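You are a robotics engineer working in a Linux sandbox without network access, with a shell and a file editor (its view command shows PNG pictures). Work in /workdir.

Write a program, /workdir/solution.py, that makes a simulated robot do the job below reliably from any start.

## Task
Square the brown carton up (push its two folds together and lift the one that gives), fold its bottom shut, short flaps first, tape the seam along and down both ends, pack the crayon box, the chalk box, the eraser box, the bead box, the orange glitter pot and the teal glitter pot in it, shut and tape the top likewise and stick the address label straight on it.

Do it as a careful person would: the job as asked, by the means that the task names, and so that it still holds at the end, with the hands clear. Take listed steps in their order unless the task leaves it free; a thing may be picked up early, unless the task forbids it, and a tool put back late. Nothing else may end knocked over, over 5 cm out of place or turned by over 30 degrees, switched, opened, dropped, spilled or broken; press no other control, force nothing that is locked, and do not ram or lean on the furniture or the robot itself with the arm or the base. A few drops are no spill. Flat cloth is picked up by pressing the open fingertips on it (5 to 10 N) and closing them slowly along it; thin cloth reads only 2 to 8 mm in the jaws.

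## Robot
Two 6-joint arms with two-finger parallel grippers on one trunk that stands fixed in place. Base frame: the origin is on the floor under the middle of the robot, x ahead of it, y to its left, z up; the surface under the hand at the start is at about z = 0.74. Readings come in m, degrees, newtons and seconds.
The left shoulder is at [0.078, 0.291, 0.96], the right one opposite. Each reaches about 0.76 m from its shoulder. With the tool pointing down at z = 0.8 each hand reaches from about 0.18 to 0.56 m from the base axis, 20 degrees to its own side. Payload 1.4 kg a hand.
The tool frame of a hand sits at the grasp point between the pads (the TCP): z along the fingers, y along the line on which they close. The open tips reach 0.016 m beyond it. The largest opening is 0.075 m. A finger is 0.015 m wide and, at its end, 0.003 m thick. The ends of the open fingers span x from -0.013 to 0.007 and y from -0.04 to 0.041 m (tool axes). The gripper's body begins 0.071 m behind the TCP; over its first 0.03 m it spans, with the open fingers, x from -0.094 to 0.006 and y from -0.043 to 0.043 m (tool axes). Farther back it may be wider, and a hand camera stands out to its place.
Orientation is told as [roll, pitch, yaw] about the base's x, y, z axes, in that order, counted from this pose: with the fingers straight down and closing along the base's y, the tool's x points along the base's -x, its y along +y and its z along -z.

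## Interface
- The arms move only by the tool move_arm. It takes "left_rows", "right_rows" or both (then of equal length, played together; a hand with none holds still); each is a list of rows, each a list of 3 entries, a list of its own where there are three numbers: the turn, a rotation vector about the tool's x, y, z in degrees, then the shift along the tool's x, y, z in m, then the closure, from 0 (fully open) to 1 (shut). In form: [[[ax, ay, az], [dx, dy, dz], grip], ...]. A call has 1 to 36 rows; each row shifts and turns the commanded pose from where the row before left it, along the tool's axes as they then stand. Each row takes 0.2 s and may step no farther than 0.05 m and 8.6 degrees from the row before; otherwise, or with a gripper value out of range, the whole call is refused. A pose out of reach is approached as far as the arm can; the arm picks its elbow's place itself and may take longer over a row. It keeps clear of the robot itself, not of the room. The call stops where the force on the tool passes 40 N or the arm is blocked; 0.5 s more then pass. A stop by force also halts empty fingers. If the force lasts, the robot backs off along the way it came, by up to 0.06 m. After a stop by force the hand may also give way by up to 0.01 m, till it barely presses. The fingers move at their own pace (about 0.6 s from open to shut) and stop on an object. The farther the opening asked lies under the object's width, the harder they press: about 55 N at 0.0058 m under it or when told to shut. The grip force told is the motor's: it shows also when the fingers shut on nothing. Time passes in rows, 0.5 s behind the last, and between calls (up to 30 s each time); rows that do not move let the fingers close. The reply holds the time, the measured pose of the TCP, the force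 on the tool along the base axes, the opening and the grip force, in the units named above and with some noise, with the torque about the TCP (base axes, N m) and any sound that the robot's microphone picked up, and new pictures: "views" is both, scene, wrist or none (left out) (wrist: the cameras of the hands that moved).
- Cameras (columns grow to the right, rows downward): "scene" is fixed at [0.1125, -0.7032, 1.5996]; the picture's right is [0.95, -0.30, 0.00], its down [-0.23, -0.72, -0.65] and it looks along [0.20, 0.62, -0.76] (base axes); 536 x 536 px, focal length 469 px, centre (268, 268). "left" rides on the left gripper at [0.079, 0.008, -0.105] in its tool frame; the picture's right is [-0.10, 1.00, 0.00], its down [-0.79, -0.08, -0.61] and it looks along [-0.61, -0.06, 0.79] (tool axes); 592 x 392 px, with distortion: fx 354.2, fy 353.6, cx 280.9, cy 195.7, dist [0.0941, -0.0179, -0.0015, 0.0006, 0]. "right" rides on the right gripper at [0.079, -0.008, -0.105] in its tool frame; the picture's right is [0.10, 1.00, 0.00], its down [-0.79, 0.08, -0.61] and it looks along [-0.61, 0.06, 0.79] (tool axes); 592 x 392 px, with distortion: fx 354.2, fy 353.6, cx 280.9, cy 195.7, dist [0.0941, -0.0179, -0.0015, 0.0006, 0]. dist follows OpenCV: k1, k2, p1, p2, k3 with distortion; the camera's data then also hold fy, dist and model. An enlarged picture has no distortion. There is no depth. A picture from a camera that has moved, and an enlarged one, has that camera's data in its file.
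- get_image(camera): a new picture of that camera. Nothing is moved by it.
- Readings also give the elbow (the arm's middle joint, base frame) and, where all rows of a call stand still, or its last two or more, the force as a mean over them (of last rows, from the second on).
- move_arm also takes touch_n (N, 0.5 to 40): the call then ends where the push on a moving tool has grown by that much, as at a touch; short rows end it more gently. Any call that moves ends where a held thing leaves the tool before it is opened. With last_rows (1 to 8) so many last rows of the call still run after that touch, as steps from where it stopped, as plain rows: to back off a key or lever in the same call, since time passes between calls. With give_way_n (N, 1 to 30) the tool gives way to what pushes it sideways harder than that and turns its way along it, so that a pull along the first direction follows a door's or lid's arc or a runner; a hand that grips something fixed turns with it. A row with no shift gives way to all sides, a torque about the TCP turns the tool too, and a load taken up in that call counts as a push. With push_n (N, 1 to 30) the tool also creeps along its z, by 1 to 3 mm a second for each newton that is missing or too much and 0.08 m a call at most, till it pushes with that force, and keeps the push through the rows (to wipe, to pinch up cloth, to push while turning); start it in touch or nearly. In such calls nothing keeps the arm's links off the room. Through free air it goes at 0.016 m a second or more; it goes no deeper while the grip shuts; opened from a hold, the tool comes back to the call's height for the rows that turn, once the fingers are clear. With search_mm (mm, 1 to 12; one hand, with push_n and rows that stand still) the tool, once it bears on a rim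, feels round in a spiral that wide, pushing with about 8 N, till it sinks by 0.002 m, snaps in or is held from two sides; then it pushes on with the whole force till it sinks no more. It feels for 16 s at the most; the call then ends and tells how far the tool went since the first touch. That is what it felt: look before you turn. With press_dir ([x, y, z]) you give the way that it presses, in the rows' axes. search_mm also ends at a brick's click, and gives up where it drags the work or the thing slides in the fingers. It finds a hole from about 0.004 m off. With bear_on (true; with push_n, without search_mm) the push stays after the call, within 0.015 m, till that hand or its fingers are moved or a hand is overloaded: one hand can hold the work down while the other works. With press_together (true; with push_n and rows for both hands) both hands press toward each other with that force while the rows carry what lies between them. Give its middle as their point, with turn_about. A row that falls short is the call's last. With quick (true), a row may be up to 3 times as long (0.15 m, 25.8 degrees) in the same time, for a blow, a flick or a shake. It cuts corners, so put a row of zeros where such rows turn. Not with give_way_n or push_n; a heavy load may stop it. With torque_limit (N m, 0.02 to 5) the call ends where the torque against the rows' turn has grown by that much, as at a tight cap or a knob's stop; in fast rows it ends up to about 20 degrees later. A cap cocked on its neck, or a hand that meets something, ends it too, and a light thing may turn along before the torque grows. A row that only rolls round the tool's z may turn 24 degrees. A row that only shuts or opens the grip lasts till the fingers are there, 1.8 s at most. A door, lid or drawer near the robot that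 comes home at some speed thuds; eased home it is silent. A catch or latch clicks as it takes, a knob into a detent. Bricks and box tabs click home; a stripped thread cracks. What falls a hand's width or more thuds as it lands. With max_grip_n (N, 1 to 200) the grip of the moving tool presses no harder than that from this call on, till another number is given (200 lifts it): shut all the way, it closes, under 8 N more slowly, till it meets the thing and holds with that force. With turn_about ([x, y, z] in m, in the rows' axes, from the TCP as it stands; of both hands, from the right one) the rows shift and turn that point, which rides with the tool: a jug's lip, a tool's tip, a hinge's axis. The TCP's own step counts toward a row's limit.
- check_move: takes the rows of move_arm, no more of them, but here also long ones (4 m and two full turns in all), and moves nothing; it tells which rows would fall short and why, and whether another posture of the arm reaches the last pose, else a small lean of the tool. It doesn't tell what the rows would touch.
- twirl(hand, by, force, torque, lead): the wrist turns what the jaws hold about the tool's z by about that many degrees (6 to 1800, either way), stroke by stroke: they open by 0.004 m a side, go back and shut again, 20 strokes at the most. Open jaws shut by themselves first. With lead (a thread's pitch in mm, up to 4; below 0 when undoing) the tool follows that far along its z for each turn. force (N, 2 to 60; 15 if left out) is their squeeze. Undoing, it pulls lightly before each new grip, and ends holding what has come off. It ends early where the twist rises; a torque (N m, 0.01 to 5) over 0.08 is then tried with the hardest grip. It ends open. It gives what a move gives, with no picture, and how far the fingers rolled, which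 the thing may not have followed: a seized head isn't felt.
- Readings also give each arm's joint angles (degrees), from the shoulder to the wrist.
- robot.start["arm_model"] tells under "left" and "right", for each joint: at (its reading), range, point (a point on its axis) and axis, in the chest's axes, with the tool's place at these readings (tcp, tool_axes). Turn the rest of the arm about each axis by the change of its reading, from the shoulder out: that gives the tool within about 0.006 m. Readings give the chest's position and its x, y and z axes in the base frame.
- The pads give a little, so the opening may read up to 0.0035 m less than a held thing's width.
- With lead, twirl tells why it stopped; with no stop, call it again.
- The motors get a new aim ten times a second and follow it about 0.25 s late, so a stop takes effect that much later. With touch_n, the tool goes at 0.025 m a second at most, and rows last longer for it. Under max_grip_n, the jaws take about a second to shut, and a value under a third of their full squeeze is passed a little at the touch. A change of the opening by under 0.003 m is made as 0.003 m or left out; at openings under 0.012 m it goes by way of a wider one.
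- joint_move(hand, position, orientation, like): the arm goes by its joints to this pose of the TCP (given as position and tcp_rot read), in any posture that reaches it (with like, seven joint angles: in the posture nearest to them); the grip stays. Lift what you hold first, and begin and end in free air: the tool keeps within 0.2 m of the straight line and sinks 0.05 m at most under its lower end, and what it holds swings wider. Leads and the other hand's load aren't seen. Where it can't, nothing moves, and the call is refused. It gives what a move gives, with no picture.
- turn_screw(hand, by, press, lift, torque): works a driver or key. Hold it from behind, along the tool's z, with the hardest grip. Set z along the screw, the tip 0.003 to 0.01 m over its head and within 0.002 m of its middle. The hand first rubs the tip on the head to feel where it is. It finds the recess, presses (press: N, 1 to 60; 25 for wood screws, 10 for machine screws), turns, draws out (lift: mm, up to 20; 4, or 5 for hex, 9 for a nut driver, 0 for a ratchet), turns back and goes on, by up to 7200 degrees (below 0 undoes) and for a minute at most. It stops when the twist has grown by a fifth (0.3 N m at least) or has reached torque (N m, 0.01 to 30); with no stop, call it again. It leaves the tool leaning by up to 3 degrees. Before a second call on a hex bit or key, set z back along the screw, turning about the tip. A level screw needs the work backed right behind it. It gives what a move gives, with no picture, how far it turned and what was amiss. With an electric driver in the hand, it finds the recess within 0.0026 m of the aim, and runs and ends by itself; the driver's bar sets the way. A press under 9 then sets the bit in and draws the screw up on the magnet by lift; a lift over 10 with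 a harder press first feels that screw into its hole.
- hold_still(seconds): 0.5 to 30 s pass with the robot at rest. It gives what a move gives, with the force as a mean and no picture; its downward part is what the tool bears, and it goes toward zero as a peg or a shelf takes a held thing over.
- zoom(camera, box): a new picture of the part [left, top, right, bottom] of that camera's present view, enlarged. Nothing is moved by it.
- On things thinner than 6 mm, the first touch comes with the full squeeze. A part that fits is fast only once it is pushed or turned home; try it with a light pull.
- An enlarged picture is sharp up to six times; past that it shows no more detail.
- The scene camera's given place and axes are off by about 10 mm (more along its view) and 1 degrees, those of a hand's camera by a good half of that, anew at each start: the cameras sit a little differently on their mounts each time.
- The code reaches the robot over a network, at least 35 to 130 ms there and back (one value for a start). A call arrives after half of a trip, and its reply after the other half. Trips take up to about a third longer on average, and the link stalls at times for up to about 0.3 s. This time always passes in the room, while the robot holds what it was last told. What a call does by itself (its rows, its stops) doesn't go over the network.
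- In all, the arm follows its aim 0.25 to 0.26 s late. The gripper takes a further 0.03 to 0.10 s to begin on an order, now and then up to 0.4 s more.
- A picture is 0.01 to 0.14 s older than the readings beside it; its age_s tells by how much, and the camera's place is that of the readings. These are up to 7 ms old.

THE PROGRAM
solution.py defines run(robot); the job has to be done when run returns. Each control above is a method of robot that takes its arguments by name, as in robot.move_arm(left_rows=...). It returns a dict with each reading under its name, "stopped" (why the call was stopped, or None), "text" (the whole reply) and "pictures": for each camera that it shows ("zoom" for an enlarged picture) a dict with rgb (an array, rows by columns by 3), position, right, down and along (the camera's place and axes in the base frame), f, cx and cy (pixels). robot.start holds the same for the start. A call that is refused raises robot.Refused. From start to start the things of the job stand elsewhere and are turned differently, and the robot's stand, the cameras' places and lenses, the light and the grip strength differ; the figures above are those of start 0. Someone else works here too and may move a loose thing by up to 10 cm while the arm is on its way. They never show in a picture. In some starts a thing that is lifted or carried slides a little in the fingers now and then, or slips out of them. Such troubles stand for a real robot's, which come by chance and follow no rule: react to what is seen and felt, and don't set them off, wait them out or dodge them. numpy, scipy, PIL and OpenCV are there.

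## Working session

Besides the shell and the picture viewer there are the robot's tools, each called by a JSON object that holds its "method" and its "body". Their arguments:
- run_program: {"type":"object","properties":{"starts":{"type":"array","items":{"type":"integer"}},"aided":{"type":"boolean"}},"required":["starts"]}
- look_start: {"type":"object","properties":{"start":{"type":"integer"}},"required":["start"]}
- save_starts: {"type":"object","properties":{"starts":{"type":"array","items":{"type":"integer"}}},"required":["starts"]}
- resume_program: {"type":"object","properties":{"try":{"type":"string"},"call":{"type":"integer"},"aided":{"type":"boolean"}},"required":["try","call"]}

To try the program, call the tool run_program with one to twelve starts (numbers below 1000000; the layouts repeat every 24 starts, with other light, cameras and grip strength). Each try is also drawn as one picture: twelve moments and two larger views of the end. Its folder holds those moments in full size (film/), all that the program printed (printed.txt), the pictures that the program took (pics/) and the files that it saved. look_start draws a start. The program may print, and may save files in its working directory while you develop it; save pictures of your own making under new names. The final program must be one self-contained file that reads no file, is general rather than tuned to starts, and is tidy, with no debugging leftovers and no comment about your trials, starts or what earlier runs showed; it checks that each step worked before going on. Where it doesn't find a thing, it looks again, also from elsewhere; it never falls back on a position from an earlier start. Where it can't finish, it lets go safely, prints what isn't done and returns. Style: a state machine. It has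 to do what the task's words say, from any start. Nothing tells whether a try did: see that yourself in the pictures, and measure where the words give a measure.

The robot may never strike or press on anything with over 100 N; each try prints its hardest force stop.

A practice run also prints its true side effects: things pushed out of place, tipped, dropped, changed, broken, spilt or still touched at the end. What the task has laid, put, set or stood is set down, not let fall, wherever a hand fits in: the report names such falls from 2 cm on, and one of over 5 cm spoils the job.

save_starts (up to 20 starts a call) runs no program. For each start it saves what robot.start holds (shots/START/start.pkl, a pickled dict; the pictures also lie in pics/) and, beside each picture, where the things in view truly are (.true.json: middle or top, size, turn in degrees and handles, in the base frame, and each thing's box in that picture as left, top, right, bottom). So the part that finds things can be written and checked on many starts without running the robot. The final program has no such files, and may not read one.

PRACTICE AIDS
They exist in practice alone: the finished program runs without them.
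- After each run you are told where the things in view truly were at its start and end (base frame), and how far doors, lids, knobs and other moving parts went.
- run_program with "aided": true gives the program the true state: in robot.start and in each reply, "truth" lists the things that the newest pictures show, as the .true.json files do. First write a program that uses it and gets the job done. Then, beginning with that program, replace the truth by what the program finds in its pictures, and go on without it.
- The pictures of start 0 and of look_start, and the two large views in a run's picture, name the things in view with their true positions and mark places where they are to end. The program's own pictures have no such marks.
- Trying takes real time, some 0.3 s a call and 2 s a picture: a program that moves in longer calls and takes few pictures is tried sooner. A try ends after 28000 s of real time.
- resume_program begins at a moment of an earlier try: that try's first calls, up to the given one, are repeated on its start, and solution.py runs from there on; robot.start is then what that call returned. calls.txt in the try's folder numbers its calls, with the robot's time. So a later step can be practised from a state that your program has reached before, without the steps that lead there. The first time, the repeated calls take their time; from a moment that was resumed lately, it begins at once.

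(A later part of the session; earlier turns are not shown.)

```bash
cd /workdir && W=190 bash dev/r.sh 148_start228 | tail -60
```

```text
   #89 chalk box (351,498) 121 o0.26 c1.11 s1.00 err (-2,-2) -1
   #89 eraser box (680,379) 34 o0.40 c1.55 s1.00 err (-3,-4) 0
   #89 bead box (459,545) 38 o0.43 c1.54 s1.00 err (-1,-3) -1
   #89 orange glitter pot (454,360) 0 o0.78 c1.62 s1.00 err (0,-1) 0
   #89 teal glitter pot (461,458) 0 o0.72 c1.66 s1.00 err (-1,-3) 0
   #90 flat (395,129) -89.7
  squaring rooms (-7,-3,3,-1,-2,3,5,5,2,2,10,-2,8,12)
  work [ 0.47  -0.05   0.861] flat [0.395 0.129 0.74 ] -90 -> [0.45 0.08 0.74] -80
== shift_gun #90 t119 wall 191
   #92 gun (466,-187) 2 o0.90 c1.61 s0.60 err (2,-1) 0
#99 t148 gun r (411,-206,745) e(0,1,0) r(0,0,0) f(1,1,-8) w22 F7 L(15,9,-16)
  gun rest [ 0.315 -0.495  0.74 ] 30 32 25 40
  #101 t160 move_arm !! stopped in row 12 (right hand): the held thing left the tool; the commanded pose is now the measured one stopped in row 12 (right hand): the held thing left the tool;
#101 t160 trouble l (237,557,936) e(-2,4,5) r(1,0,0) f(0,0,2) w75 F2 L(-10,-9,10) | r (434,-444,932) e(0,0,0) r(0,0,0) f(-1,0,-4) w0 F3 L(0,0,0)
   #102 trouble T(397,185,802) -2 tilt90 
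TROUBLE shift_gun stopped in row 12 (right hand): the held thing left the tool; the commanded pose is now the measured @shift_gun:2985>lay_gun:2971>lay_gun:1842>travel:939>follow:956>play:67
== shift_gun #106 t166 wall 246
   #110 gun (501,-148) 107 o0.50 c0.84 s1.00 err (-54,82) 167 old tilt 90
   #113 gun (395,-89) 142 o0.65 c1.06 s0.59 err (-160,141) -159 tilt 90
   #117 gun (414,-108) 153 o0.31 c0.50 s0.36 err (-141,122) -148 tilt 90
   #122 gun (499,-149) 108 o0.49 c0.83 s1.00 err (-56,81) 167 old tilt 90
   #127 gun (391,-89) 142 o0.63 c1.00 s0.60 err (-164,141) -159 tilt 90
   #132 gun (368,-104) 162 o0.29 c0.45 s0.57 err (-187,126) -139 tilt 90
   #137 gun (499,-149) 107 o0.49 c0.83 s1.00 err (-56,81) 166 old tilt 90
#137 t212 trouble l (238,557,936) e(-1,5,5) r(1,0,0) f(0,0,2) w75 F1 L(-10,-9,10) | r (131,-605,930) e(-1,-1,-4) r(1,1,0) f(-1,0,2) w50 F6 L(-10,9,10)
   #138 trouble T(397,185,802) -2 tilt90 
TROUBLE shift_gun the tape gun could not be taken @shift_gun:2979>fetch_gun:2968
== shift_gun #140 t215 wall 293
   #145 gun (391,-90) 142 o0.66 c1.05 s0.60 err (-163,141) -160 tilt 90
   #147 gun (405,-109) 157 o0.31 c0.49 s0.38 err (-149,122) -145 tilt 90
   #152 gun (498,-150) 108 o0.50 c0.84 s1.00 err (-56,81) 166 old tilt 90
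   #157 gun (393,-94) 142 o0.64 c1.02 s0.61 err (-161,137) -160 tilt 90
   #161 gun (408,-111) 154 o0.32 c0.50 s0.37 err (-146,121) -148 tilt 90
   #166 gun (497,-151) 108 o0.50 c0.85 s1.00 err (-57,81) 166 old tilt 90
#166 t260 trouble l (237,557,936) e(-1,5,5) r(1,0,0) f(0,0,2) w75 F0 L(-10,-9,10) | r (133,-602,929) e(2,2,-5) r(1,0,0) f(-2,0,2) w50 F6 L(-10,9,10)
   #167 trouble T(397,185,802) -2 tilt90 
TROUBLE shift_gun the tape gun could not be taken @shift_gun:2979>fetch_gun:2968
== shift_gun #169 t262 wall 339
   #174 gun (390,-92) 143 o0.66 c1.06 s0.58 err (-164,140) -159 tilt 90
   #179 gun (384,-110) 160 o0.30 c0.46 s0.48 err (-170,122) -142 tilt 90
   #184 gun (498,-151) 108 o0.50 c0.84 s1.00 err (-56,81) 166 old tilt 90
   #189 gun (389,-93) 143 o0.65 c1.05 s0.59 err (-165,139) -160 tilt 90
   #192 gun (369,-107) 162 o0.28 c0.44 s0.55 err (-185,125) -141 tilt 90
   #197 gun (496,-151) 109 o0.50 c0.84 s1.00 err (-58,81) 166 old tilt 90
#197 t309 trouble l (237,557,936) e(-2,4,5) r(1,0,0) f(0,0,2) w75 F1 L(-10,-9,10) | r (132,-603,930) e(1,2,-4) r(1,0,0) f(-1,0,2) w50 F6 L(-10,9,10)
   #198 trouble T(397,185,802) -2 tilt90 
TROUBLE shift_gun the tape gun could not be taken @shift_gun:2979>fetch_gun:2968
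== shift_gun #200 t312 wall 387
   #205 gun (388,-93) 144 o0.65 c1.02 s0.60 err (-166,139) -159 tilt 90
   #209 gun (404,-111) 156 o0.29 c0.47 s0.38 err (-150,121) -147 tilt 90
   #214 gun (497,-152) 108 o0.50 c0.85 s1.00 err (-57,80) 165 old tilt 90
   #218 gun (396,-77) 138 o0.61 c0.92 s0.67 err (-159,155) -164 tilt 90
   #223 gun (412,-98) 146 o0.28 c0.51 s0.36 err (-143,134) -156 tilt 90
   #228 gun (498,-151) 108 o0.50 c0.85 s1.00 err (-57,81) 166 old tilt 90
#228 t357 trouble l (237,556,936) e(-2,4,5) r(1,0,0) f(0,0,2) w75 F0 L(-10,-8,10) | r (131,-602,931) e(0,3,-3) r(1,0,0) f(-1,0,2) w50 F6 L(-10,9,10)
   #229 trouble T(397,185,802) -2 tilt90 
TROUBLE shift_gun the tape gun could not be taken @shift_gun:2979>fetch_gun:2968
== shift_gun #231 t360 wall 438
end #231 t360 wall 438 ['square the carton up', 'fold the bottom shut and tape it', 'pack the crayon box', 'pack the chalk box', 'pack the eraser box', 'pack the bead box', 'pack the orange 
```

```bash
cd /workdir && ls runs/148_start228/*.jpg | head -40; ls runs/148_start228/film; grep -n "gun" runs/148_start228/log.txt | head -12; sed -n 1,175p src/g3_tape.py
```

```text
runs/148_start228/s0015_card0.jpg
runs/148_start228/s0089_card0.jpg
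runs/148_start228/s0092_gun0.jpg
runs/148_start228/s0102_trouble.jpg
runs/148_start228/s0110_gun0.jpg
runs/148_start228/s0113_gun0.jpg
runs/148_start228/s0117_gun0.jpg
runs/148_start228/s0122_gun0.jpg
runs/148_start228/s0127_gun0.jpg
runs/148_start228/s0132_gun0.jpg
runs/148_start228/s0137_gun0.jpg
runs/148_start228/s0138_trouble.jpg
runs/148_start228/s0145_gun0.jpg
runs/148_start228/s0147_gun0.jpg
runs/148_start228/s0152_gun0.jpg
runs/148_start228/s0157_gun0.jpg
runs/148_start228/s0161_gun0.jpg
runs/148_start228/s0166_gun0.jpg
runs/148_start228/s0167_trouble.jpg
runs/148_start228/s0174_gun0.jpg
runs/148_start228/s0179_gun0.jpg
runs/148_start228/s0184_gun0.jpg
runs/148_start228/s0189_gun0.jpg
runs/148_start228/s0192_gun0.jpg
runs/148_start228/s0197_gun0.jpg
runs/148_start228/s0198_trouble.jpg
runs/148_start228/s0205_gun0.jpg
runs/148_start228/s0209_gun0.jpg
runs/148_start228/s0214_gun0.jpg
runs/148_start228/s0218_gun0.jpg
runs/148_start228/s0223_gun0.jpg
runs/148_start228/s0228_gun0.jpg
runs/148_start228/s0229_trouble.jpg
00_0s.png
01_17s.png
02_35s.png
03_61s.png
04_79s.png
05_99s.png
06_141s.png
07_174s.png
08_213s.png
09_260s.png
10_309s.png
11_360s.png
9:   #89 gun (464,-183) 2 o0.89 c1.61 s1.00 err (0,3) 0 old
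20:== shift_gun #90 t119 wall 191
21:   #92 gun (466,-187) 2 o0.90 c1.61 s0.60 err (2,-1) 0
22:#99 t148 gun r (411,-206,745) e(0,1,0) r(0,0,0) f(1,1,-8) w22 F7 L(15,9,-16)
23:  gun rest [ 0.315 -0.495  0.74 ] 30 32 25 40
27:TROUBLE shift_gun stopped in row 12 (right hand): the held thing left the tool; the commanded pose is now the measured @shift_gun:2985>lay_gun:2971>lay_gun:1842>travel:939>follow:956>play:674
28:== shift_gun #106 t166 wall 246
29:   #110 gun (501,-148) 107 o0.50 c0.84 s1.00 err (-54,82) 167 old tilt 90
30:   #113 gun (395,-89) 142 o0.65 c1.06 s0.59 err (-160,141) -159 tilt 90
31:   #117 gun (414,-108) 153 o0.31 c0.50 s0.36 err (-141,122) -148 tilt 90
32:   #122 gun (499,-149) 108 o0.49 c0.83 s1.00 err (-56,81) 167 old tilt 90
33:   #127 gun (391,-89) 142 o0.63 c1.00 s0.60 err (-164,141) -159 tilt 90


# ---------------------------------------------------------------- the tape gun
#
# The gun's frame: x toward its nose, z up from the plate that it lies on. To tape, the hand must hold the
# handle with its camera toward the nose, which the wrist only manages once the gun has been laid askew.

ROLLER, ROLLER_RADIUS = vec(.143, -.05, .029), .012
GUN_BALLS = vec((.137, -.051, .014, .014), (.137, -.051, .042, .014), (.105, -.035, .028, .028), (.032, .009, .028, .056),
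                (-.06, -.017, .029, .016), (-.1, -.017, .029, .016), (-.142, -.017, .029, .016))
GUN_FEET = vec((-.03, -.02, 0), (.05, .03, 0), (.06, -.04, 0))
LEG = .042


def gun_grip(tilt, turn=0):
    return tip_at(vec(-.055, -.017, .005), rot(Y, -tilt) @ rot(Z, turn) @ DOWN)


REVERSED = gun_grip(10, 180)


def gun_room(gun, obstacles):
    return min((distance_to(box, gun @ GUN_BALLS[:, :3]) - GUN_BALLS[:, 3]).min() for box in obstacles)


def grip_rooms(body, places, grips, obstacles=()):
    """For each place of the gun, the least room that the hand has for taking it in these grips."""
    return body.easiest("right", [[(place @ grip).shifted(up * Z) for grip in grips for up in (0, .07)] for place in places],
                        obstacles, width=.05)


def plain_grip(body, gun):
    """The most upright grip that reaches the gun where it lies."""
    grips = [gun_grip(tilt) for tilt in (10, 16, 22, 28)]
    return max(grips, key=lambda grip: min(grip_rooms(body, [gun], [grip])[0], 8))


def gun_rest(body, grip, obstacles, on_table):
    """A free place where the gun can be laid down in this grip and taken up in the reversed one."""
    places = [level(x, y, TABLE, yaw) for x in np.arange(.21, .6, .015) for y in np.arange(-.63, -.1, .015)
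              for yaw in (*range(-100, -20, 5), *range(20, 111, 5))]
    places = [place for place in places if on_table(place @ GUN_FEET).min() > .005]
    places = [place for place, room in zip(places, grip_rooms(body, places, [grip, REVERSED])) if room > 6]
    balls = np.array([place @ GUN_BALLS[:, :3] for place in places])
    gaps = np.min([(distance_to(box, balls) - GUN_BALLS[:, 3]).min(1) for box in obstacles], 0)
    rooms = grip_rooms(body, places, [grip, REVERSED], obstacles)
    footing = np.array([min(on_table(place @ GUN_FEET).min(), .04) for place in places])
    best = np.argmax(np.minimum(1000 * gaps, 30) + np.minimum(rooms, 20) + 250 * footing - 30 * ((gaps < .008) | (rooms < 6)))
    log("  gun rest", places[best].p, round(places[best].yaw), round(1000 * gaps[best]), round(rooms[best]), round(1000 * footing[best]))
    return places[best]


def over_gun(body, gun, grip):
    body.approach("right", (gun @ grip).shifted(.07 * Z), closure(.05), 0)


def holds_gun(body):
    return .014 < body.right.width < .028


def take_gun(body, gun, grip):
    """From above the gun, take it up; tell whether the jaws hold its handle."""
    pose, arm = gun @ grip, body.right
    body.move(right=pose.shifted(.025 * Z))
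    body.settle("right")
    body.move(right=pose, speed=.05)
    body.settle("right", tries=1)
    body.move(right=[1, 1, 1, 1], max_grip_n=200); arms("gun", ["right"])
    if not holds_gun(body):
        body.move(right=[closure(.05)] * 3 + [pose.shifted(.07 * Z)])
        return False
    del body.things["gun"]
    arm.carry(arm.pose.inverse() @ gun, GUN_BALLS, 4.3, vec(.02, 0, .028))
    body.move(right=pose.shifted(.07 * Z), speed=.08)
    return holds_gun(body)


def lay_gun(body, gun):
    arm = body.right
    pose = gun @ arm.held.inverse()
    body.travel("right", pose.shifted(.07 * Z))
    body.move(right=pose.shifted(.015 * Z), speed=.1)
    body.settle("right")
    body.move(right=pose, speed=.04)
    arm.carry()
    body.move(right=[pose] + [closure(.05)] * 3 + [pose.shifted(.07 * Z)], speed=.1)


class Taping:
    """The gun's way over a shut carton. In the seam's frame x runs from the far end to the near end and z is
    the height over the lid; the gun leans into the way that it goes."""

    def __init__(self, body, carton):
        self.body, self.arm = body, body.right
        self.seam = carton.pose @ level(0, 0, HINGE_HEIGHT[LEFT] + SKIN, 180)
        self.trim = np.zeros(3)
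        self.arm.presses_at = self.arm.held @ ROLLER

    def pose(self, x, z, lean):
        R = np.column_stack([-sin(lean) * X - cos(lean) * Z, sin(lean) * Z - cos(lean) * X, Y])
        return self.seam @ Pose(vec(x, 0, z) + self.trim - R @ ROLLER, R) @ self.arm.held.inverse()

    @property
    def roller(self):
        return self.seam.local(self.arm.pose @ self.arm.presses_at)

    def roll(self, x, z, lean, push_x=0.0, push_z=0.0):
        """Go to a place, pressing. What the soft arm falls short of it across the push is added next time."""
        push = vec(push_x, 0, push_z)
        self.body.move(right=(self.pose(x, z, lean), self.seam.R @ push), speed=.05)
        short = vec(x, 0, z) - self.roller
        self.trim = np.clip(self.trim + .6 * (short - dot(short, unit(push)) * unit(push)), -.025, .025)
        log("  #%d" % self.body.robot.calls, ints(vec(1000 * x, 1000 * z, lean, push_x, push_z)), ints(1000 * self.roller), "trim", ints(1000 * self.trim))
        if abs(self.roller[0]) < END - .005 and self.roller[2] < -.005:
            raise Trouble("the carton has given way to the gun")

    def begin(self):
        """Up the far wall, over its edge and on until the roller holds both flaps.

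        The soft arm springs ahead from the edge. So the push turns downward as soon as the roller is up on it."""
        wall = -END - ROLLER_RADIUS
        self.body.approach("right", self.pose(wall - .03, -LEG, -15), None, 0)
        self.body.move(right=self.pose(wall - .014, -LEG, -15), speed=.05)
        self.body.settle("right")
        self.trim[2], self.body.heard = .008, ""
        self.roll(wall, -LEG, -15, 3)
        wall = self.roller[0]
        for z in (-LEG, -.031, -.022, -.015):
            self.roll(wall, z, -15, 5)
        if "rip" not in self.body.heard:
            raise Trouble("the tape does not unwind")
        climbed = rounded = 0
        while True:
            x, _, z = self.roller
            wall = x if z < -.004 else wall
            if x > wall + .014:
                break
            if climbed + rounded > 24:
                raise Trouble("the roller does not get over the edge")
            if x < wall + .0095:
                self.roll(wall, min(.003 * climbed - .011, z + .012, .024), -15, max(.4 * climbed - 2, 2))
                climbed += 1
            else:
                self.trim[::2] = 0
                self.roll(x + .003, max(z, .004), -15, min(2 + .6 * rounded, 6), -1 - .2 * rounded)
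                rounded += 1
        self.trim[::2] = 0
        for x in np.linspace(max(x - .008, wall + .02), -.02, 5):
            self.roll(x, ROLLER_RADIUS, 25 + 250 * x, 0, -6)
            if self.roller[2] < -.005:
                raise Trouble("the roller has not got over the edge")

    def finish(self):
        """Along the seam, over the near edge and down the wall; then tip the blade into the tape."""
        for x in (.01, .045, .075, END - .01):
            self.roll(x, ROLLER_RADIUS, 25 + 250 * x, 0, -6)
        top = self.roller[2]
        for _ in range(12):
            x, _, z = self.roller
            if z < top - ROLLER_RADIUS - .005:
                break
            round_edge = np.degrees(np.arccos(np.clip(1 - (top - z - .002) / ROLLER_RADIUS, 0, 1)))
            ahead = min(round_edge + 20, 90)
            self.roll(x + .007 * cos(ahead), z - .007 * sin(ahead), 52, -3 * sin(round_edge), -3 * cos(round_edge))
        wall, self.trim[0] = self.roller[0], 0
        for z in (-.015, -.03, -LEG):
            self.roll(wall, min(z, self.roller[2]), 52, -9)
        for lean in (38, 25):
            self.roll(wall, -LEG, lean, -7)
        self.body.move(right=[(self.pose(wall + .035, -.04, 25), FREE), self.pose(wall + .04, .05, 25)], speed=.08)

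    def hold_down(self, carton):
        """Move the left hand from the seam to the left flap, to hold the carton against the gun."""
        ways = stack([self.pose(*key) for key in ((-.02, .012, 20), (.04, .012, 35), (.09, .012, 48), (.12, .01, 52), (.12, -LEG, 52))])
        put_finger(self.body, "left", [self.seam @ vec(0, -.06, .002)], carton, 18, self.arm.angles(ways))
```

View /workdir/runs/148_start228/film.png

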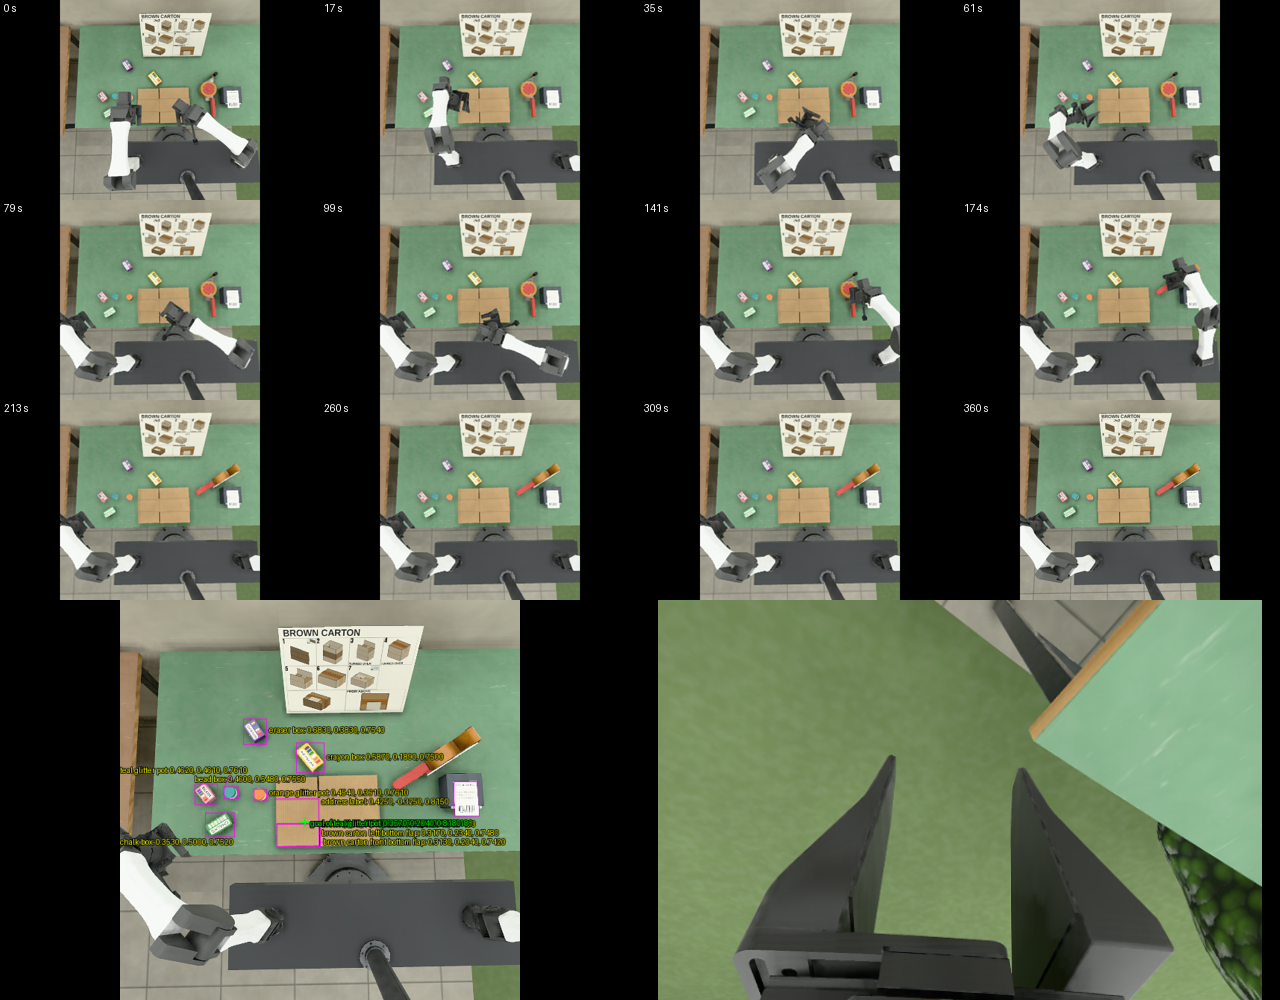

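```bash
cd /workdir && grep -H "held thing left" runs/1[0-4]*/log.txt | grep -v TROUBLE | cut -c1-110; sed -n 95,104p runs/148_start228/calls.txt | cut -c1-260; sed -n 1008,1018p runs/148_start222/calls.txt | cut -c1-260
```

```text
runs/127_start0/log.txt:  #306 t546 move_arm !! stopped in row 4 (left hand): the held thing left the tool; th
runs/132_start41/log.txt:  #230 t400 move_arm !! stopped in row 3 (left hand): the held thing left the tool; t
runs/134_start48/log.txt:  #302 t526 move_arm !! stopped in row 11 (left hand): the held thing left the tool; 
runs/134_start65/log.txt:  #441 t886 move_arm !! stopped in row 5 (left hand): the held thing left the tool; t
runs/140_start87/log.txt:  #702 t1363 move_arm !! stopped in row 4 (left hand): the held thing left the tool; 
runs/140_start87/log.txt:  #730 t1399 move_arm !! stopped in row 5 (left hand): the held thing left the tool; 
runs/140_start87/log.txt:  #731 t1400 move_arm !! stopped in row 1 (left hand): the held thing left the tool; 
runs/140_start94/log.txt:  #152 t233 move_arm !! stopped in row 8 (left hand): the held thing left the tool; t
runs/140_start94/log.txt:  #764 t1444 move_arm !! stopped in row 8 (left hand): the held thing left the tool; 
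runs/140_start95/log.txt:  #127 t194 move_arm !! stopped in row 4 (left hand): the held thing left the tool; t
runs/144_start82/log.txt:  #153 t218 move_arm !! stopped in row 4 (left hand): the held thing left the tool; t
runs/148_start219/log.txt:  #436 t828 move_arm !! stopped in row 3 (left hand): the held thing left the tool; 
runs/148_start221/log.txt:  #704 t1426 move_arm !! stopped in row 5 (left hand): the held thing left the tool;
runs/148_start221/log.txt:  #705 t1426 move_arm !! stopped in row 1 (left hand): the held thing left the tool;
runs/148_start222/log.txt:  #637 t1204 move_arm !! stopped in row 11 (left hand): the held thing left the tool
runs/148_start222/log.txt:  #1016 t1930 move_arm !! stopped in row 20 (right hand): the held thing left the to
runs/148_start228/log.txt:  #101 t160 move_arm !! stopped in row 12 (right hand): the held thing left the tool
95 143.9 s move_arm
96 144.9 s move_arm
97 146.1 s move_arm
98 147.1 s move_arm
99 148.5 s move_arm
100 150.3 s move_arm
101 160.5 s move_arm
102 160.6 s zoom
103 161.5 s move_arm
104 162.3 s move_arm
1008 1914.7 s move_arm
1009 1915.7 s move_arm
1010 1916.8 s move_arm
1011 1917.9 s move_arm
1012 1919.1 s move_arm
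1013 1920.2 s move_arm
1014 1921.8 s move_arm
1015 1923.5 s move_arm
1016 1929.7 s move_arm
1017 1929.9 s zoom
1018 1930.8 s move_arm
```

```bash
cd /workdir && cat src/d_body.py
```

```text
# ---------------------------------------------------------------- moving and looking

STAND = block(BASE, (-.16, -.44, .5), (.16, .44, .935))
MAST = block(BASE, (-.16, -.05, .8), (-.03, .05, 1.7))
CLUTTER = block(BASE, (.15, -1, .5), (1.2, 1, .80))
PARKING = {"left": (55, 75, 95, 115), "right": (-77, -95, -115)}
TABLE_TOP = block(BASE, (.15, -1, .5), (1.2, 1, TABLE))
HAND_ROOM, STAND_ROOM, FREE_AIR = .025, .016, .022
FREE = np.zeros(3)
SIGHT = unit(vec(0, -.15, 1))
ATTITUDES = np.array([pointing(toward, tilt, roll) for toward in range(-120, 121, 20) for tilt in (12, 24, 36, 48, 60, 72)
                      for roll in range(-180, 180, 30)])


def crowding(rooms, enough=18):
    """The cost of the poses on a way (last axis) that have less than enough room."""
    return (np.maximum(enough - rooms, 0) ** 2).sum(-1)


def smoothest(rooms, costs=0.0):
    """One attitude for each row of rooms, with room in each and little turning between them."""
    turns = np.degrees(np.arccos(np.clip((np.einsum("aij,bij->ab", ATTITUDES, ATTITUDES) - 1) / 2, -1, 1)))
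    total, choices = 30 * ATTITUDES[:, 2, 2], []
    for cost in crowding(rooms[:, :, None]) + costs:
        steps = total + .04 * turns ** 2
        choices.append(steps.argmin(1))
        total = steps.min(1) + cost
    chosen = [total.argmin()]
    for choice in choices[:0:-1]:
        chosen.insert(0, choice[chosen[0]])
    log("  attitudes", ints([r[c] for r, c in zip(rooms, chosen)]), ints(100 * ATTITUDES[chosen[0], :, 2]), ints(100 * ATTITUDES[chosen[-1], :, 2]))
    return ATTITUDES[chosen]


class Body:
    """Both arms and the cameras, worked in true coordinates."""

    def __init__(self, robot):
        self.robot = robot
        self.arms = {hand: Arm(hand, robot.start) for hand in HANDS}
        self.left, self.right = self.arms["left"], self.arms["right"]
        self.scene = Camera(robot.start["pictures"]["scene"])
        self.scene_error = BASE
        self.table = TABLE_MIDDLE
        self.gains = {name: colour_gains(Camera(picture), self.table) for name, picture in robot.start["pictures"].items()}
        self.things, self.heard = {}, ""
        self.random = np.random.default_rng(1)
        self.parks = {hand: self.parking(hand) for hand in HANDS}

    def parking(self, hand):
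        """The pose beside the robot in which an arm hides least of the work from the scene camera."""
        arm = self.arms[hand]
        points = np.vstack([grid(*area).reshape(-1, 3) for area in (
            ((.25, -.45), (.75, .55), .04, TABLE), ((.28, -.2), (.64, .22), .03, TABLE), ((.36, -.17), (.58, .07), .03, .93))])
        poses = {toward: Pose(arm.foot + vec(.31 * cos(toward), .31 * sin(toward), .031), rot(Z, toward - 15 * SIDE[hand]) @ DOWN)
                 for toward in PARKING[hand]}
        return poses[min(poses, key=lambda toward: self.hidden(hand, arm.angles(poses[toward]), points) + .0004 * abs(toward))]

    def hidden(self, hand, q, points):
        """The part of these points that an arm hides from the scene camera."""
        eye = self.scene.pose.p
        middles, radii = self.arms[hand].balls(q[None])
        return (np.linalg.norm(np.cross(unit(points - eye)[:, None], middles[0] - eye), axis=-1) < radii).any(1).mean()

    def read(self, reply):
        for arm in self.arms.values():
            arm.read(reply)
        self.heard += "".join(re.findall("heard:.*", reply["text"]))
        return reply

    def other(self, hand):
        return self.right if hand == "left" else self.left

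    def play(self, paths, **options):
        """Run rows of (motor angles, grip, force) for one or both hands.

        Each joint is told a little more than wanted, to make up for its friction."""
        count = max(len(path) for path in paths.values())
        commands = {hand: [] for hand in paths}
        for hand, path in paths.items():
            arm = self.arms[hand]
            aim, lead = arm.aim, arm.lead
            for q, grip, force in list(path) + [path[-1]] * (count - len(path)):
                pushed = np.clip(lead + 4 * (q - aim), np.minimum(lead, -FRICTION), np.maximum(lead, FRICTION))
                aim, lead, bias = q, pushed, arm.bias_for(q, force)
                p, R, _, _ = chain(hand, np.clip(aim + lead + bias, LIMITS[:, 0] + .5, LIMITS[:, 1] - .5))
                commands[hand].append((Pose(p[0], R[0]), grip, aim, lead, bias, force))
        steps, origins = {hand: [] for hand in paths}, []
        for k in range(count):
            spans = {hand: (commands[hand][k - 1][0] if k else self.arms[hand].sent, commands[hand][k][0])
                     for hand in paths}
            parts = int(max(max(norm(b.p - a.p) / .0495, norm(rotvec(a.R.T @ b.R)) / 8.5)
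                            for a, b in spans.values())) + 1
            origins += [k] * parts
            for hand, (a, b) in spans.items():
                steps[hand] += [(a.toward(b, (n + 1) / parts),) + commands[hand][k][1:] for n in range(parts)]
        for first in range(0, len(origins), 36):
            stopped = self.send({hand: rows[first:first + 36] for hand, rows in steps.items()}, options)
            if stopped:
                harmless = re.search(r"row (\d+).*(the held thing left|short by 0\.00)", stopped)
                if not harmless or any(self.arms[hand].held and self.arms[hand].width < .01 for hand in paths):
                    raise Trouble(stopped[:100])
                done = origins[min(first + int(harmless[1]), len(origins)) - 1] + ("short" in harmless[2])
                if done < count:
                    self.play({hand: path[min(done, len(path) - 1):] for hand, path in paths.items()}, **options)
                return

    def send(self, steps, options):
        """One call of the robot; gives the reason if it ended early."""
        arguments = dict(options)
        for hand, rows in steps.items():
            arm = self.arms[hand]
            arguments[hand + "_rows"] = []
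            for pose, arm.grip, arm.aim, arm.lead, arm.bias, arm.force in rows:
                step = arm.sent.inverse() @ pose
                arguments[hand + "_rows"].append([rotvec(step.R).tolist(), step.p.tolist(), float(arm.grip)])
                arm.sent = pose
        reply = self.read(self.robot.move_arm(**arguments))
        stopped = reply["stopped"] or next((line for line in reply["text"].splitlines() if "out of reach" in line), None)
        if stopped:
            self.left.astray = self.right.astray = True
            for hand in steps:
                arm = self.arms[hand]
                arm.sent, arm.aim, arm.force = read_pose(reply, hand), arm.q, np.zeros(3)
                arm.lead = arm.bias = np.zeros(6)
        return stopped

    def move(self, left=None, right=None, speed=.15, spin=35, **options):
        """Take the hands through poses in straight lines, in step with each other.

        An entry is a pose, a grip, a force to press with, or a tuple of these."""
        ways = {hand: way if isinstance(way, list) else [way]
                for hand, way in (("left", left), ("right", right)) if way is not None}
        paths = {hand: [] for hand in ways}
        now = {hand: [self.arms[hand].aimed, self.arms[hand].grip, self.arms[hand].force] for hand in ways}
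        for k in range(max(len(way) for way in ways.values())):
            goals = {hand: list(now[hand]) for hand in ways}
            for hand, way in ways.items():
                entry = way[min(k, len(way) - 1)]
                for part in entry if type(entry) is tuple else [entry]:
                    goals[hand][0 if isinstance(part, Pose) else 1 + np.ndim(part)] = part
            rows = int(max(max(norm(goals[hand][0].p - now[hand][0].p) / speed,
                               norm(rotvec(now[hand][0].R.T @ goals[hand][0].R)) / spin,
                               norm(goals[hand][2] - now[hand][2]) / 12)
                           for hand in ways) * 5 - 1e-3) + 1
            for hand, (goal, grip, force) in goals.items():
                start, _, before = now[hand]
                paths[hand] += [(start.toward(goal, part), grip, before + part * (force - before))
                                for part in np.arange(1, rows + 1) / rows]
            now = goals
        self.play({hand: list(self.arms[hand].in_joints(path)) for hand, path in paths.items()}, **options)

    def settle(self, *hands, within=.0015, tries=3):
        """In free air, work off what friction and load have left of the way."""
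        for _ in range(tries):
            paths = {}
            for arm in (self.arms[hand] for hand in hands):
                pose, aimed = arm.pose, arm.aimed
                if norm(pose.p - aimed.p) + .002 * norm(rotvec(pose.R.T @ aimed.R)) > within + .001:
                    short = arm.aim - arm.q + WIND_UP * arm.strain
                    way = np.sign(short)
                    enough = np.maximum(way * arm.lead + np.abs(short), np.minimum(
                        .85 * FRICTION, way * arm.strain + 1.7 * FRICTION))
                    arm.lead = np.where(np.abs(short) > .12, way * np.minimum(enough, 4 + arm.weight), arm.lead)
                    paths[arm.hand] = [(arm.aim, arm.grip, arm.force)] * 2
            if not paths:
                return
            self.play(paths)

    def bear(self, hand, way, along=vec(1, 1, 1)):
        """Go through (pose, force) steps against something that yields, pressing harder where the hand lags along these axes."""
        more = np.zeros(3)
        for pose, force in way:
            self.move(**{hand: (pose, force + more)}, speed=.06)
            more = more + .7 * along * self.arms[hand].wanting; arms("bear", [hand])
            more *= min(1, 5 / (norm(more) + 1e-9))

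    def drag(self, lefts, rights, force):
        """Press a thing on the table with both hands and lead it through poses, pulling harder where they lag."""
        pulls = np.zeros((2, 3))
        for poses in [*zip(lefts, rights), (lefts[-1], rights[-1])]:
            self.move(*((pose, pull - force * Z) for pose, pull in zip(poses, pulls)), speed=.05, spin=20); arms("drag")
            pulls = (pulls + .5 * vec(self.left.wanting, self.right.wanting) * vec(1, 1, 0)).clip(-3, 3)

    def clamp(self, lefts, rights, force):
        """Lead a thing between the two hands' fingertips through poses, as long as it stays between them.

        They press along the line between them as it is at each step, or else the soft arms would skew."""
        span = norm(lefts[0] @ TIP - rights[0] @ TIP)
        for left, right in zip([lefts[0], *lefts], [rights[0], *rights]):
            axis = unit(self.left.tip - self.right.tip)
            self.move((left, -force * axis), (right, force * axis), speed=.05, spin=20); arms("clamp")
            if norm(self.left.tip - self.right.tip) < span - .022:
                return

    def shove(self, lefts, rights, pushes):
        """Push a thing through poses with a fingertip of each hand, ever harder while they lag."""
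        forces = np.full((2, 1), 1.5)
        for k in [*range(1, len(lefts)), *[-1] * 12]:
            self.move(*zip((lefts[k], rights[k]), forces * pushes[k]), speed=.05, spin=20); arms("shove %s" % forces.ravel().round(1))
            lags = -dot(vec(self.left.lag, self.right.lag), pushes[k])
            if k < 0 and lags.sum() < .002:
                return
            forces = (forces + 130 * lags[:, None]).clip(0, 8)

    def shut(self, hand, force=200):
        """Close the jaws with at most this force, and wait until they are at rest."""
        for _ in range(4):
            before = self.arms[hand].width
            self.move(**{hand: [1] * 3}, max_grip_n=force)
            if before - self.arms[hand].width < .001:
                return

    def wait(self, seconds):
        self.read(self.robot.hold_still(seconds=seconds))

    def clearance(self, hand, q, obstacles, partner=None, width=None, touched=(), force=FREE):
        """For each row of motor angles, the least distance of the arm and its load from things.

        Only the fingertips may meet what is `touched`; `partner` is the other arm's motor angles."""
        arm, other = self.arms[hand], self.other(hand)
        middles, radii = arm.balls(q, width)
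        gaps = [(distance_to(box, middles) - radii).min(1) for box in obstacles]
        gaps += [np.delete(distance_to(box, middles) - radii, TIP_BALLS, 1).min(1) + .004 for box in touched]
        slim = np.minimum(radii, .022)
        slim[HAND_BALLS] += STAND_ROOM
        gaps += [(distance_to(box, middles[:, 4:]) - slim[4:]).min(1) for box in (STAND, MAST)]
        own = np.linalg.norm(middles[:, LINKS:, None] - middles[:, None, :3], axis=-1)
        gaps.append((own - radii[LINKS:, None] - radii[:3]).min((1, 2)) - .04)
        if partner is not None:
            mine, my_radii = arm.claim(q, middles, radii, force)
            theirs, their_radii = other.claim(partner, *other.balls(partner), other.force)
            apart = np.linalg.norm(mine[:, :, None] - theirs[0], axis=-1)
            gaps.append((apart - my_radii[:, None] - their_radii).min((1, 2)) - HAND_ROOM)
        return np.min(gaps, 0)

    def ease(self, hand, poses, obstacles=(), **more):
        """For a stack of poses: the room at each, in degrees or millimetres, whichever is less."""
        q = self.arms[hand].angles(poses)
        room = room_in_joints(q)
        hopeful = room > -5
        if hopeful.any():
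            room[hopeful] = np.minimum(room[hopeful], 1000 * self.clearance(hand, q[hopeful], obstacles, **more) + 5)
        return room

    def easiest(self, hand, ways, obstacles=(), **more):
        """For ways of equally many poses: the least room on each."""
        poses = stack([pose for way in ways for pose in way])
        return self.ease(hand, poses, obstacles, **more).reshape(len(ways), -1).min(1)

    def rooms(self, hand, points, obstacles, touched):
        """The room for shut fingertips at each point (rows) in each attitude; `touched` has a list for each point."""
        return np.array([self.ease(hand, tip_at(point, ATTITUDES), obstacles, width=0, touched=there)
                         for point, there in zip(points, touched)])

    def attitude(self, hand, points, obstacles, touched, partners, upright=30, force=FREE):
        """The tool axes with the most room for shut fingertips at these points, wherever the other arm is."""
        rooms = self.rooms(hand, points, obstacles, touched)
        chosen = np.argsort(-np.min(rooms, 0))[:250]
        rooms = [room[chosen] for room in rooms] + [
            self.ease(hand, tip_at(point, ATTITUDES[chosen]), width=0, partner=q, force=force)
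            for q in partners for point in points[1:]]
        best = np.argmin(crowding(np.transpose(rooms)) + upright * ATTITUDES[chosen, 2, 2])
        log("  attitude", hand, ints(np.array(rooms)[:, best]), ints(100 * ATTITUDES[chosen[best], :, 2]))
        return ATTITUDES[chosen[best]]

    @property
    def outlines(self):
        """What a hand in free air keeps away from."""
        return [CLUTTER, *(getattr(thing, "hull", thing) for thing in self.things.values())]

    @property
    def surroundings(self):
        """All things but the carton."""
        return [thing for name, thing in self.things.items() if name != "carton"]

    @property
    def solids(self):
        """The same in detail, for a hand that is in among it."""
        return [TABLE_TOP, *(part for thing in self.things.values() for part in getattr(thing, "panels", [thing]))]

    def way_out(self, hand, q, width=None):
        """Motor angles of a short straight way from these angles into free air."""
        arm, more = self.arms[hand], dict(partner=self.other(hand).q, width=width)
        if self.clearance(hand, q[None], self.outlines, **more)[0] > FREE_AIR:
            return q[None]
        pose, count = arm.pose_at(q), 1500
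        mix, scatter, length = self.random.uniform((0, 0, .015), (1, 1, .2), (count, 3)).T[:, :, None]
        shift = length * unit(mix * Z - (1 - mix) * pose.R[:, 2] + .5 * scatter * self.random.normal(size=(count, 3)))
        turn = 2.5 * length * scatter * self.random.normal(size=(count, 3))

        def angles(chosen, parts):
            R = Rotation.from_rotvec((turn[chosen, None] * parts[:, None] ** 2).reshape(-1, 3)).as_matrix()
            tips = pose @ TIP + (shift[chosen, None] * parts[:, None]).reshape(-1, 3)
            return arm.angles(tip_at(tips, R @ pose.R))

        least_room = min(3.0, room_in_joints(q))
        ends = angles(np.arange(count), np.ones(1))
        lack = np.maximum(FREE_AIR - self.clearance(hand, ends, self.outlines, **more),
                          .01 * (least_room - room_in_joints(ends))).clip(0)
        cost = length[:, 0] + .1 * np.linalg.norm(turn, axis=1) + 20 * lack
        chosen, parts = np.argsort(cost)[:160], np.linspace(0, 1, 11)
        ways = angles(chosen, parts)
        gaps = self.clearance(hand, ways, self.solids, **more).reshape(len(chosen), -1)
        wanted = np.minimum(.015, gaps[:, :1] + .25 * length[chosen] * parts)
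        lack = np.maximum(wanted - gaps, .01 * (least_room - room_in_joints(ways).reshape(gaps.shape))).max(1)
        best = np.argmin(cost[chosen] + 20 * lack)
        if lack[best] > .004 or cost[chosen[best]] > .25: log("way_out", hand, "lack %.3f cost %.2f start %.3f" % (lack[best], cost[chosen[best]], gaps[0, 0]))
        return ways.reshape(len(chosen), -1, 6)[best]

    def route(self, hand, start, goal, width=None):
        """Motor angles of a way through free air: straight, or by one or two stops."""
        more = dict(obstacles=self.outlines, partner=self.other(hand).q, width=width)
        ends = np.array([start, goal])
        at_ends = self.clearance(hand, ends, **more) - .003
        room = min(3.0, *room_in_joints(ends))

        def shortfall(stops):
            q = np.vstack([np.linspace(a, b, int(np.abs(b - a).max() / 2.5) + 2) for a, b in zip(stops, stops[1:])])
            wanted = np.minimum(.03, (at_ends + .0007 * np.abs(q[:, None] - ends).max(-1)).min(1))
            return max((wanted - self.clearance(hand, q, **more)).max(), .01 * (room - room_in_joints(q).min()))

        ways = [[start, goal]]
        for k in range(400):
            spread = vec(20, 22, 22, 25, 18, 10) * (.2 + k / 200)
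            parts = [self.random.uniform(.15, .85)] if k % 2 else [.15, .85]
            lifted = spread * (self.random.normal(size=6) - vec(0, .7, .2, .3, 0, 0))
            ways.append([start] + [start + part * (goal - start) + lifted
                                   + .4 * spread * self.random.normal(size=6) for part in parts] + [goal])
        ways.sort(key=lambda stops: sum(norm((b - a) * vec(2, 2, 2, 1, 1, .5)) for a, b in zip(stops, stops[1:])))
        best, least = None, np.inf
        for k in range(1200):
            stops = ways[k] if k < len(ways) else [start, *(
                stop + 5 * self.random.normal(size=6) for stop in (best if len(best) > 2 else ways[1])[1:-1]), goal]
            lack = shortfall(stops)
            if lack < least:
                best, least = stops, lack
            if least <= .00001 * k:
                return best
        raise Trouble(f"no free way for the {hand} arm")

    def leave(self, hand):
        """Draw the hand out from among things."""
        self.follow(hand, [(self.way_out(hand, self.arms[hand].aim), .45, self.arms[hand].grip)])

    def regain(self, hand):
        """Rows are steps from the commanded pose, which is only roughly known after a stop. So name it outright."""
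        arm = self.arms[hand]
        self.leave(hand)
        turn = Rotation.from_matrix(arm.sent.R @ DOWN).as_euler("xyz", degrees=True)
        with suppress(self.robot.Refused):
            reply = self.robot.joint_move(hand=hand, position=arm.sent.p.tolist(), orientation=turn.tolist(), like=arm.joints)
            arm.astray = bool(self.read(reply)["stopped"])

    def travel(self, hand, pose, grip=None, pace=1.0):
        """Go to a pose through free air, round whatever is in the way."""
        arm = self.arms[hand]
        if arm.astray:
            self.regain(hand)
        goal = arm.angles(pose)
        if room_in_joints(goal) < -3:
            raise Trouble(f"the {hand} arm cannot reach")
        width = None if grip is None else WIDEST * (1 - grip)
        out, into = self.way_out(hand, arm.aim), self.way_out(hand, goal, width)[::-1]
        across = self.route(hand, out[-1], into[0], None if grip is None else max(width, arm.width))
        grip = arm.grip if grip is None else grip
        self.follow(hand, [(out, .45, arm.grip), (np.array(across), pace, grip), (into, .45, grip)])

    def follow(self, hand, legs):
        """Run legs of (stops, pace, grip), straight in the motors' angles from stop to stop."""
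        path = []
        for stops, pace, grip in legs:
            if len(stops) < 2:
                continue
            q = np.vstack([np.linspace(a, b, 12, endpoint=False) for a, b in zip(stops, stops[1:])] + [stops[-1]])
            p, R, _, _ = chain(hand, q)
            turns = Rotation.from_matrix(R[:-1].transpose(0, 2, 1) @ R[1:]).magnitude()
            rows = np.max([np.linalg.norm(np.diff(p, axis=0), axis=1) / .042, np.degrees(turns) / 7.5,
                           np.abs(np.diff(q, axis=0)).max(1) / 11], 0) / pace
            rows = np.r_[0, np.cumsum(rows)]
            times = np.r_[np.linspace(0, rows[-1], int(rows[-1]) + 2)[1:], rows[-1]]
            path += [(vec(*(np.interp(t, rows, joint) for joint in q.T)), grip, FREE) for t in times]
        if path:
            self.play({hand: path})

    def approach(self, hand, pose, grip=None, back=.05):
        """Travel to where a straight run along the fingers leads to the pose."""
        self.travel(hand, drawn_back(pose, back), grip)
        self.settle(hand)

    def park(self, *hands):
        for hand in hands:
            if norm(self.arms[hand].aimed.p - self.parks[hand].p) > .03:
                self.travel(hand, self.parks[hand])

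    def eye(self, hand):
        """The true pose of a hand's camera in the tool's axes."""
        arm = self.arms[hand]
        return Pose(arm.mount.p + arm.errors[16:19], from_rotvec(arm.errors[19:22]) @ arm.mount.R)

    def picture(self, name, box=None):
        """A picture, or an enlarged part of one, in the table's usual colours and with the camera's true pose."""
        if box is None:
            camera = Camera(self.robot.get_image(camera=name)["pictures"][name])
        else:
            camera = Camera(self.robot.zoom(camera=name, box=[int(side) for side in box])["pictures"]["zoom"])
        camera.pose = self.scene_error @ camera.pose if name == "scene" else self.arms[name].pose @ self.eye(name)
        self.gains[name] = colour_gains(camera, self.table, self.gains[name])
        if self.gains[name] is not None:
            camera.rgb = camera.rgb * self.gains[name].astype(np.float32)
        for arm in self.arms.values():
            middles, radii = arm.balls(arm.q[None])
            camera.hide(middles[0], radii)
        return camera

    def look(self, around, size=.25):
        """The scene camera's picture, enlarged round a point."""
        seen = self.scene.placed(self.scene_error @ self.scene.pose)
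        rows, columns = seen.clear.shape
        half = min(seen.f[0] * size / norm(around - seen.pose.p), rows / 2 - 1)
        u, v = np.clip(seen.project(around), half, vec(columns, rows) - half - 1)
        return self.picture("scene", (u - half, v - half, u + half, v + half))

    def overview(self):
        """The scene camera's whole picture at twice its size, pieced together from four."""
        v, u = (side // 2 for side in self.scene.clear.shape)
        pieces = [[self.picture("scene", (left, top, left + u, top + v)) for left in (0, u)] for top in (0, v)]
        camera = pieces[0][0]
        camera.rgb, camera.clear = (np.vstack([np.hstack([getattr(piece, part) for piece in row]) for row in pieces])
                                    for part in ("rgb", "clear"))
        return camera

    def viewpoint(self, hand, target, distance, R):
        """The tool pose with these axes whose camera has the target over the fingertips."""
        return Pose(target - R @ (self.eye(hand) @ (distance * SIGHT)), R)

    def lookout(self, hand, target, distance, side=Z, keen=300):
        """The tool pose from which a hand's camera sees a target, from as near and as much from one side as the arm easily gets."""
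        arm, views = self.arms[hand], []
        for farther in (0, .25, .5, .8):
            poses = self.viewpoint(hand, target, distance * (1 + farther), ATTITUDES)
            rooms = self.ease(hand, poses, self.outlines, partner=self.other(hand).q)
            costs = (crowding(rooms[:, None], 28) + keen * ATTITUDES @ self.eye(hand).R @ SIGHT @ unit(side)
                     + .15 * np.abs(arm.angles(poses) - arm.aim).sum(1) + 500 * farther)
            views.append((costs.min(), Pose(poses.p[costs.argmin()], poses.R[costs.argmin()])))
        return min(views, key=lambda view: view[0])[1]

    def view(self, hand, target, distance=.28, side=Z, keen=300):
        self.travel(hand, self.lookout(hand, target, distance, side, keen), 0)
        self.wait(.5)
        return self.picture(hand)

    @property
    def idle(self):
        """The hands that neither hold nor press anything."""
        return [hand for hand, arm in self.arms.items() if arm.held is None and not arm.pinching and not arm.force.any()]

    def unblock(self, points):
        """Park the idle hands that hide some of these points from the scene camera."""
        for hand in self.idle:
            if self.hidden(hand, self.arms[hand].q, points) > .08:
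                self.park(hand)
```

```bash
cd /workdir && cat dev/y5.py dev/b.sh; ls runs/148_start228/*.pkl | grep ck_; W=170 bash dev/r.sh 148_start222 | tail -42 | head -30
```

```text
SNAPS = True
def experiment(job, body):
    if job.state == 'centre' and near(job.carton.pose, job.work.pose, .018, 5.5): job.step()
    drive(job, {'centre': ('fold', 'pack', 'tape', 'lean'), 'fold': ('tape',), 'make_room': ('place_flat',), 'turn': ('centre',), 'tape': ('turn', 'label')}.get(job.state, ()), 2)
#!/bin/bash
# usage: dev/b.sh experiment.py [RUNDIR/CALL ...] ; builds solution.py with the dev harness and these checkpoints (chosen by the clock)
cd /workdir; cat src/*.py > tmp/lib.py; cat src/*.py dev/devlib.py "$1" > solution.py; shift
echo "RESUME = {}" >> solution.py
for c in "$@"; do d=runs/${c%/*}; n=${c#*/}; f=$(ls -t $d/ck_$(printf %04d $n)_* | tail -1); t=$(awk -v n=$n '$1==n{print $2}' $d/calls.txt)
echo "RESUME[$t] = '$(base64 -w0 $f)'" >> solution.py; echo "resume: $f at $t"; done
python3 -m py_compile solution.py
runs/148_start228/ck_0000_find_carton.pkl
runs/148_start228/ck_0015_calibrate.pkl
runs/148_start228/ck_0085_survey.pkl
runs/148_start228/ck_0090_shift_gun.pkl
runs/148_start228/ck_0106_shift_gun.pkl
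runs/148_start228/ck_0140_shift_gun.pkl
runs/148_start228/ck_0169_shift_gun.pkl
runs/148_start228/ck_0200_shift_gun.pkl
runs/148_start228/ck_0231_shift_gun.pkl
   #978 label (-3,-1,0) 0.0 o0.95 c1.54 s1.00
  attitude left (27,24,29,29,29,29,26,25) (13,-73,-67)
  attitude right (21,32,19,32,19,34,21,32,19,32,19,34,21) (31,26,-91)
   stroke (-61,-3,1)
   stroke (-63,-28,1)
   stroke (-60,21,1)
   #999 carton (505,28,788) -20 th90 (90,90,90,90) o0.75 c1.73 s1.00 | 
   #1000 label (-3,-1,0) 1.3 o0.95 c1.53 s1.00
    label smoothed (2,-3,-2) yaw 1.3 tilt 0
== return_gun #1001 t1901 wall 2562
   #1002 carton (505,28,788) -20 th90 (90,90,90,90) o0.75 c1.73 s1.00 | 
   #1007 gun (262,-582) 35 o0.89 c1.54 s0.47 err (1,4) 1
#1014 t1922 gun r (226,-629,744) e(0,-1,-1) r(0,0,0) f(0,0,-1) w22 F3 L(-9,20,-20)
  #1016 t1930 move_arm !! stopped in row 20 (right hand): the held thing left the tool; the commanded pose is now the measured one heard: thud ; stopped in row 20 (right 
#1016 t1930 trouble l (240,556,931) e(0,1,-3) r(-1,0,0) f(-1,0,2) w0 F1 L(-10,9,10) | r (376,-250,825) e(0,0,0) r(0,0,0) f(-1,0,-4) w0 F1 L(0,0,0)
   #1017 trouble T(511,24,787) -21  Fb:90
TROUBLE return_gun stopped in row 20 (right hand): the held thing left the tool; the commanded pose is now the measured @return_gun:3268>lay_gun:2971>lay_gun:1842>travel:
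== return_gun #1021 t1936 wall 2595
   #1022 carton (505,28,788) -20 th90 (90,90,90,90) o0.75 c1.73 s1.00 | 
   #1026 gun (428,-269) 9 o0.92 c1.61 s1.00 err (3,6) 1 old
   #1031 gun (428,-274) 10 o0.90 c1.54 s0.49 err (3,1) 2
  #1032 t1948 move_arm !! stopped in row 2 (right hand): the force on the tool passed its limit at 47 N (the readings are from after the stop); the commanded pose is now 
#1032 t1948 trouble l (240,556,931) e(1,1,-3) r(0,0,0) f(-1,0,2) w0 F1 L(-10,9,10) | r (373,-291,818) e(0,0,0) r(0,0,0) f(0,0,0) w50 F6 L(0,0,0)
   #1033 trouble T(511,24,787) -21  Fb:90
TROUBLE return_gun stopped in row 2 (right hand): the force on the tool passed its limit at 47 N (the readings are from @return_gun:3267>fetch_gun:2965>take_gun:1825>move
== return_gun #1038 t1955 wall 2617
   #1039 carton (505,28,788) -20 th90 (90,90,90,90) o0.75 c1.73 s1.00 | 
   #1044 gun (427,-271) 10 o0.87 c1.48 s0.48 err (2,4) 2
  #1045 t1967 move_arm !! stopped in row 2 (right hand): the force on the tool passed its limit at 41 N (the readings are from after the stop); the commanded pose is now 
#1045 t1967 trouble l (240,555,931) e(1,1,-3) r(0,0,0) f(-1,0,1) w0 F1 L(-10,9,10) | r (372,-301,816) e(0,0,0) r(0,0,0) f(0,0,0) w50 F7 L(0,0,0)
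```

```bash
cd /workdir && python3 dev/mont.py tmp/m.png 3 1 runs/148_start228/s0092_gun0.jpg runs/148_start228/s0102_trouble.jpg runs/148_start228/s0113_gun0.jpg runs/148_start222/s1017_trouble.jpg runs/148_start222/s102[0-9]_gun0.jpg && ls runs/148_start222/s10*
```

```text
runs/148_start222/s1000_label_fit.jpg
runs/148_start222/s1001_label_smoothed.jpg
runs/148_start222/s1002_return_gun0.jpg
runs/148_start222/s1007_gun0.jpg
runs/148_start222/s1017_trouble.jpg
runs/148_start222/s1022_return_gun0.jpg
runs/148_start222/s1026_gun0.jpg
runs/148_start222/s1031_gun0.jpg
runs/148_start222/s1033_trouble.jpg
runs/148_start222/s1039_return_gun0.jpg
runs/148_start222/s1044_gun0.jpg
runs/148_start222/s1046_trouble.jpg
runs/148_start222/s1052_return_gun0.jpg
runs/148_start222/s1057_gun0.jpg
runs/148_start222/s1059_trouble.jpg
```

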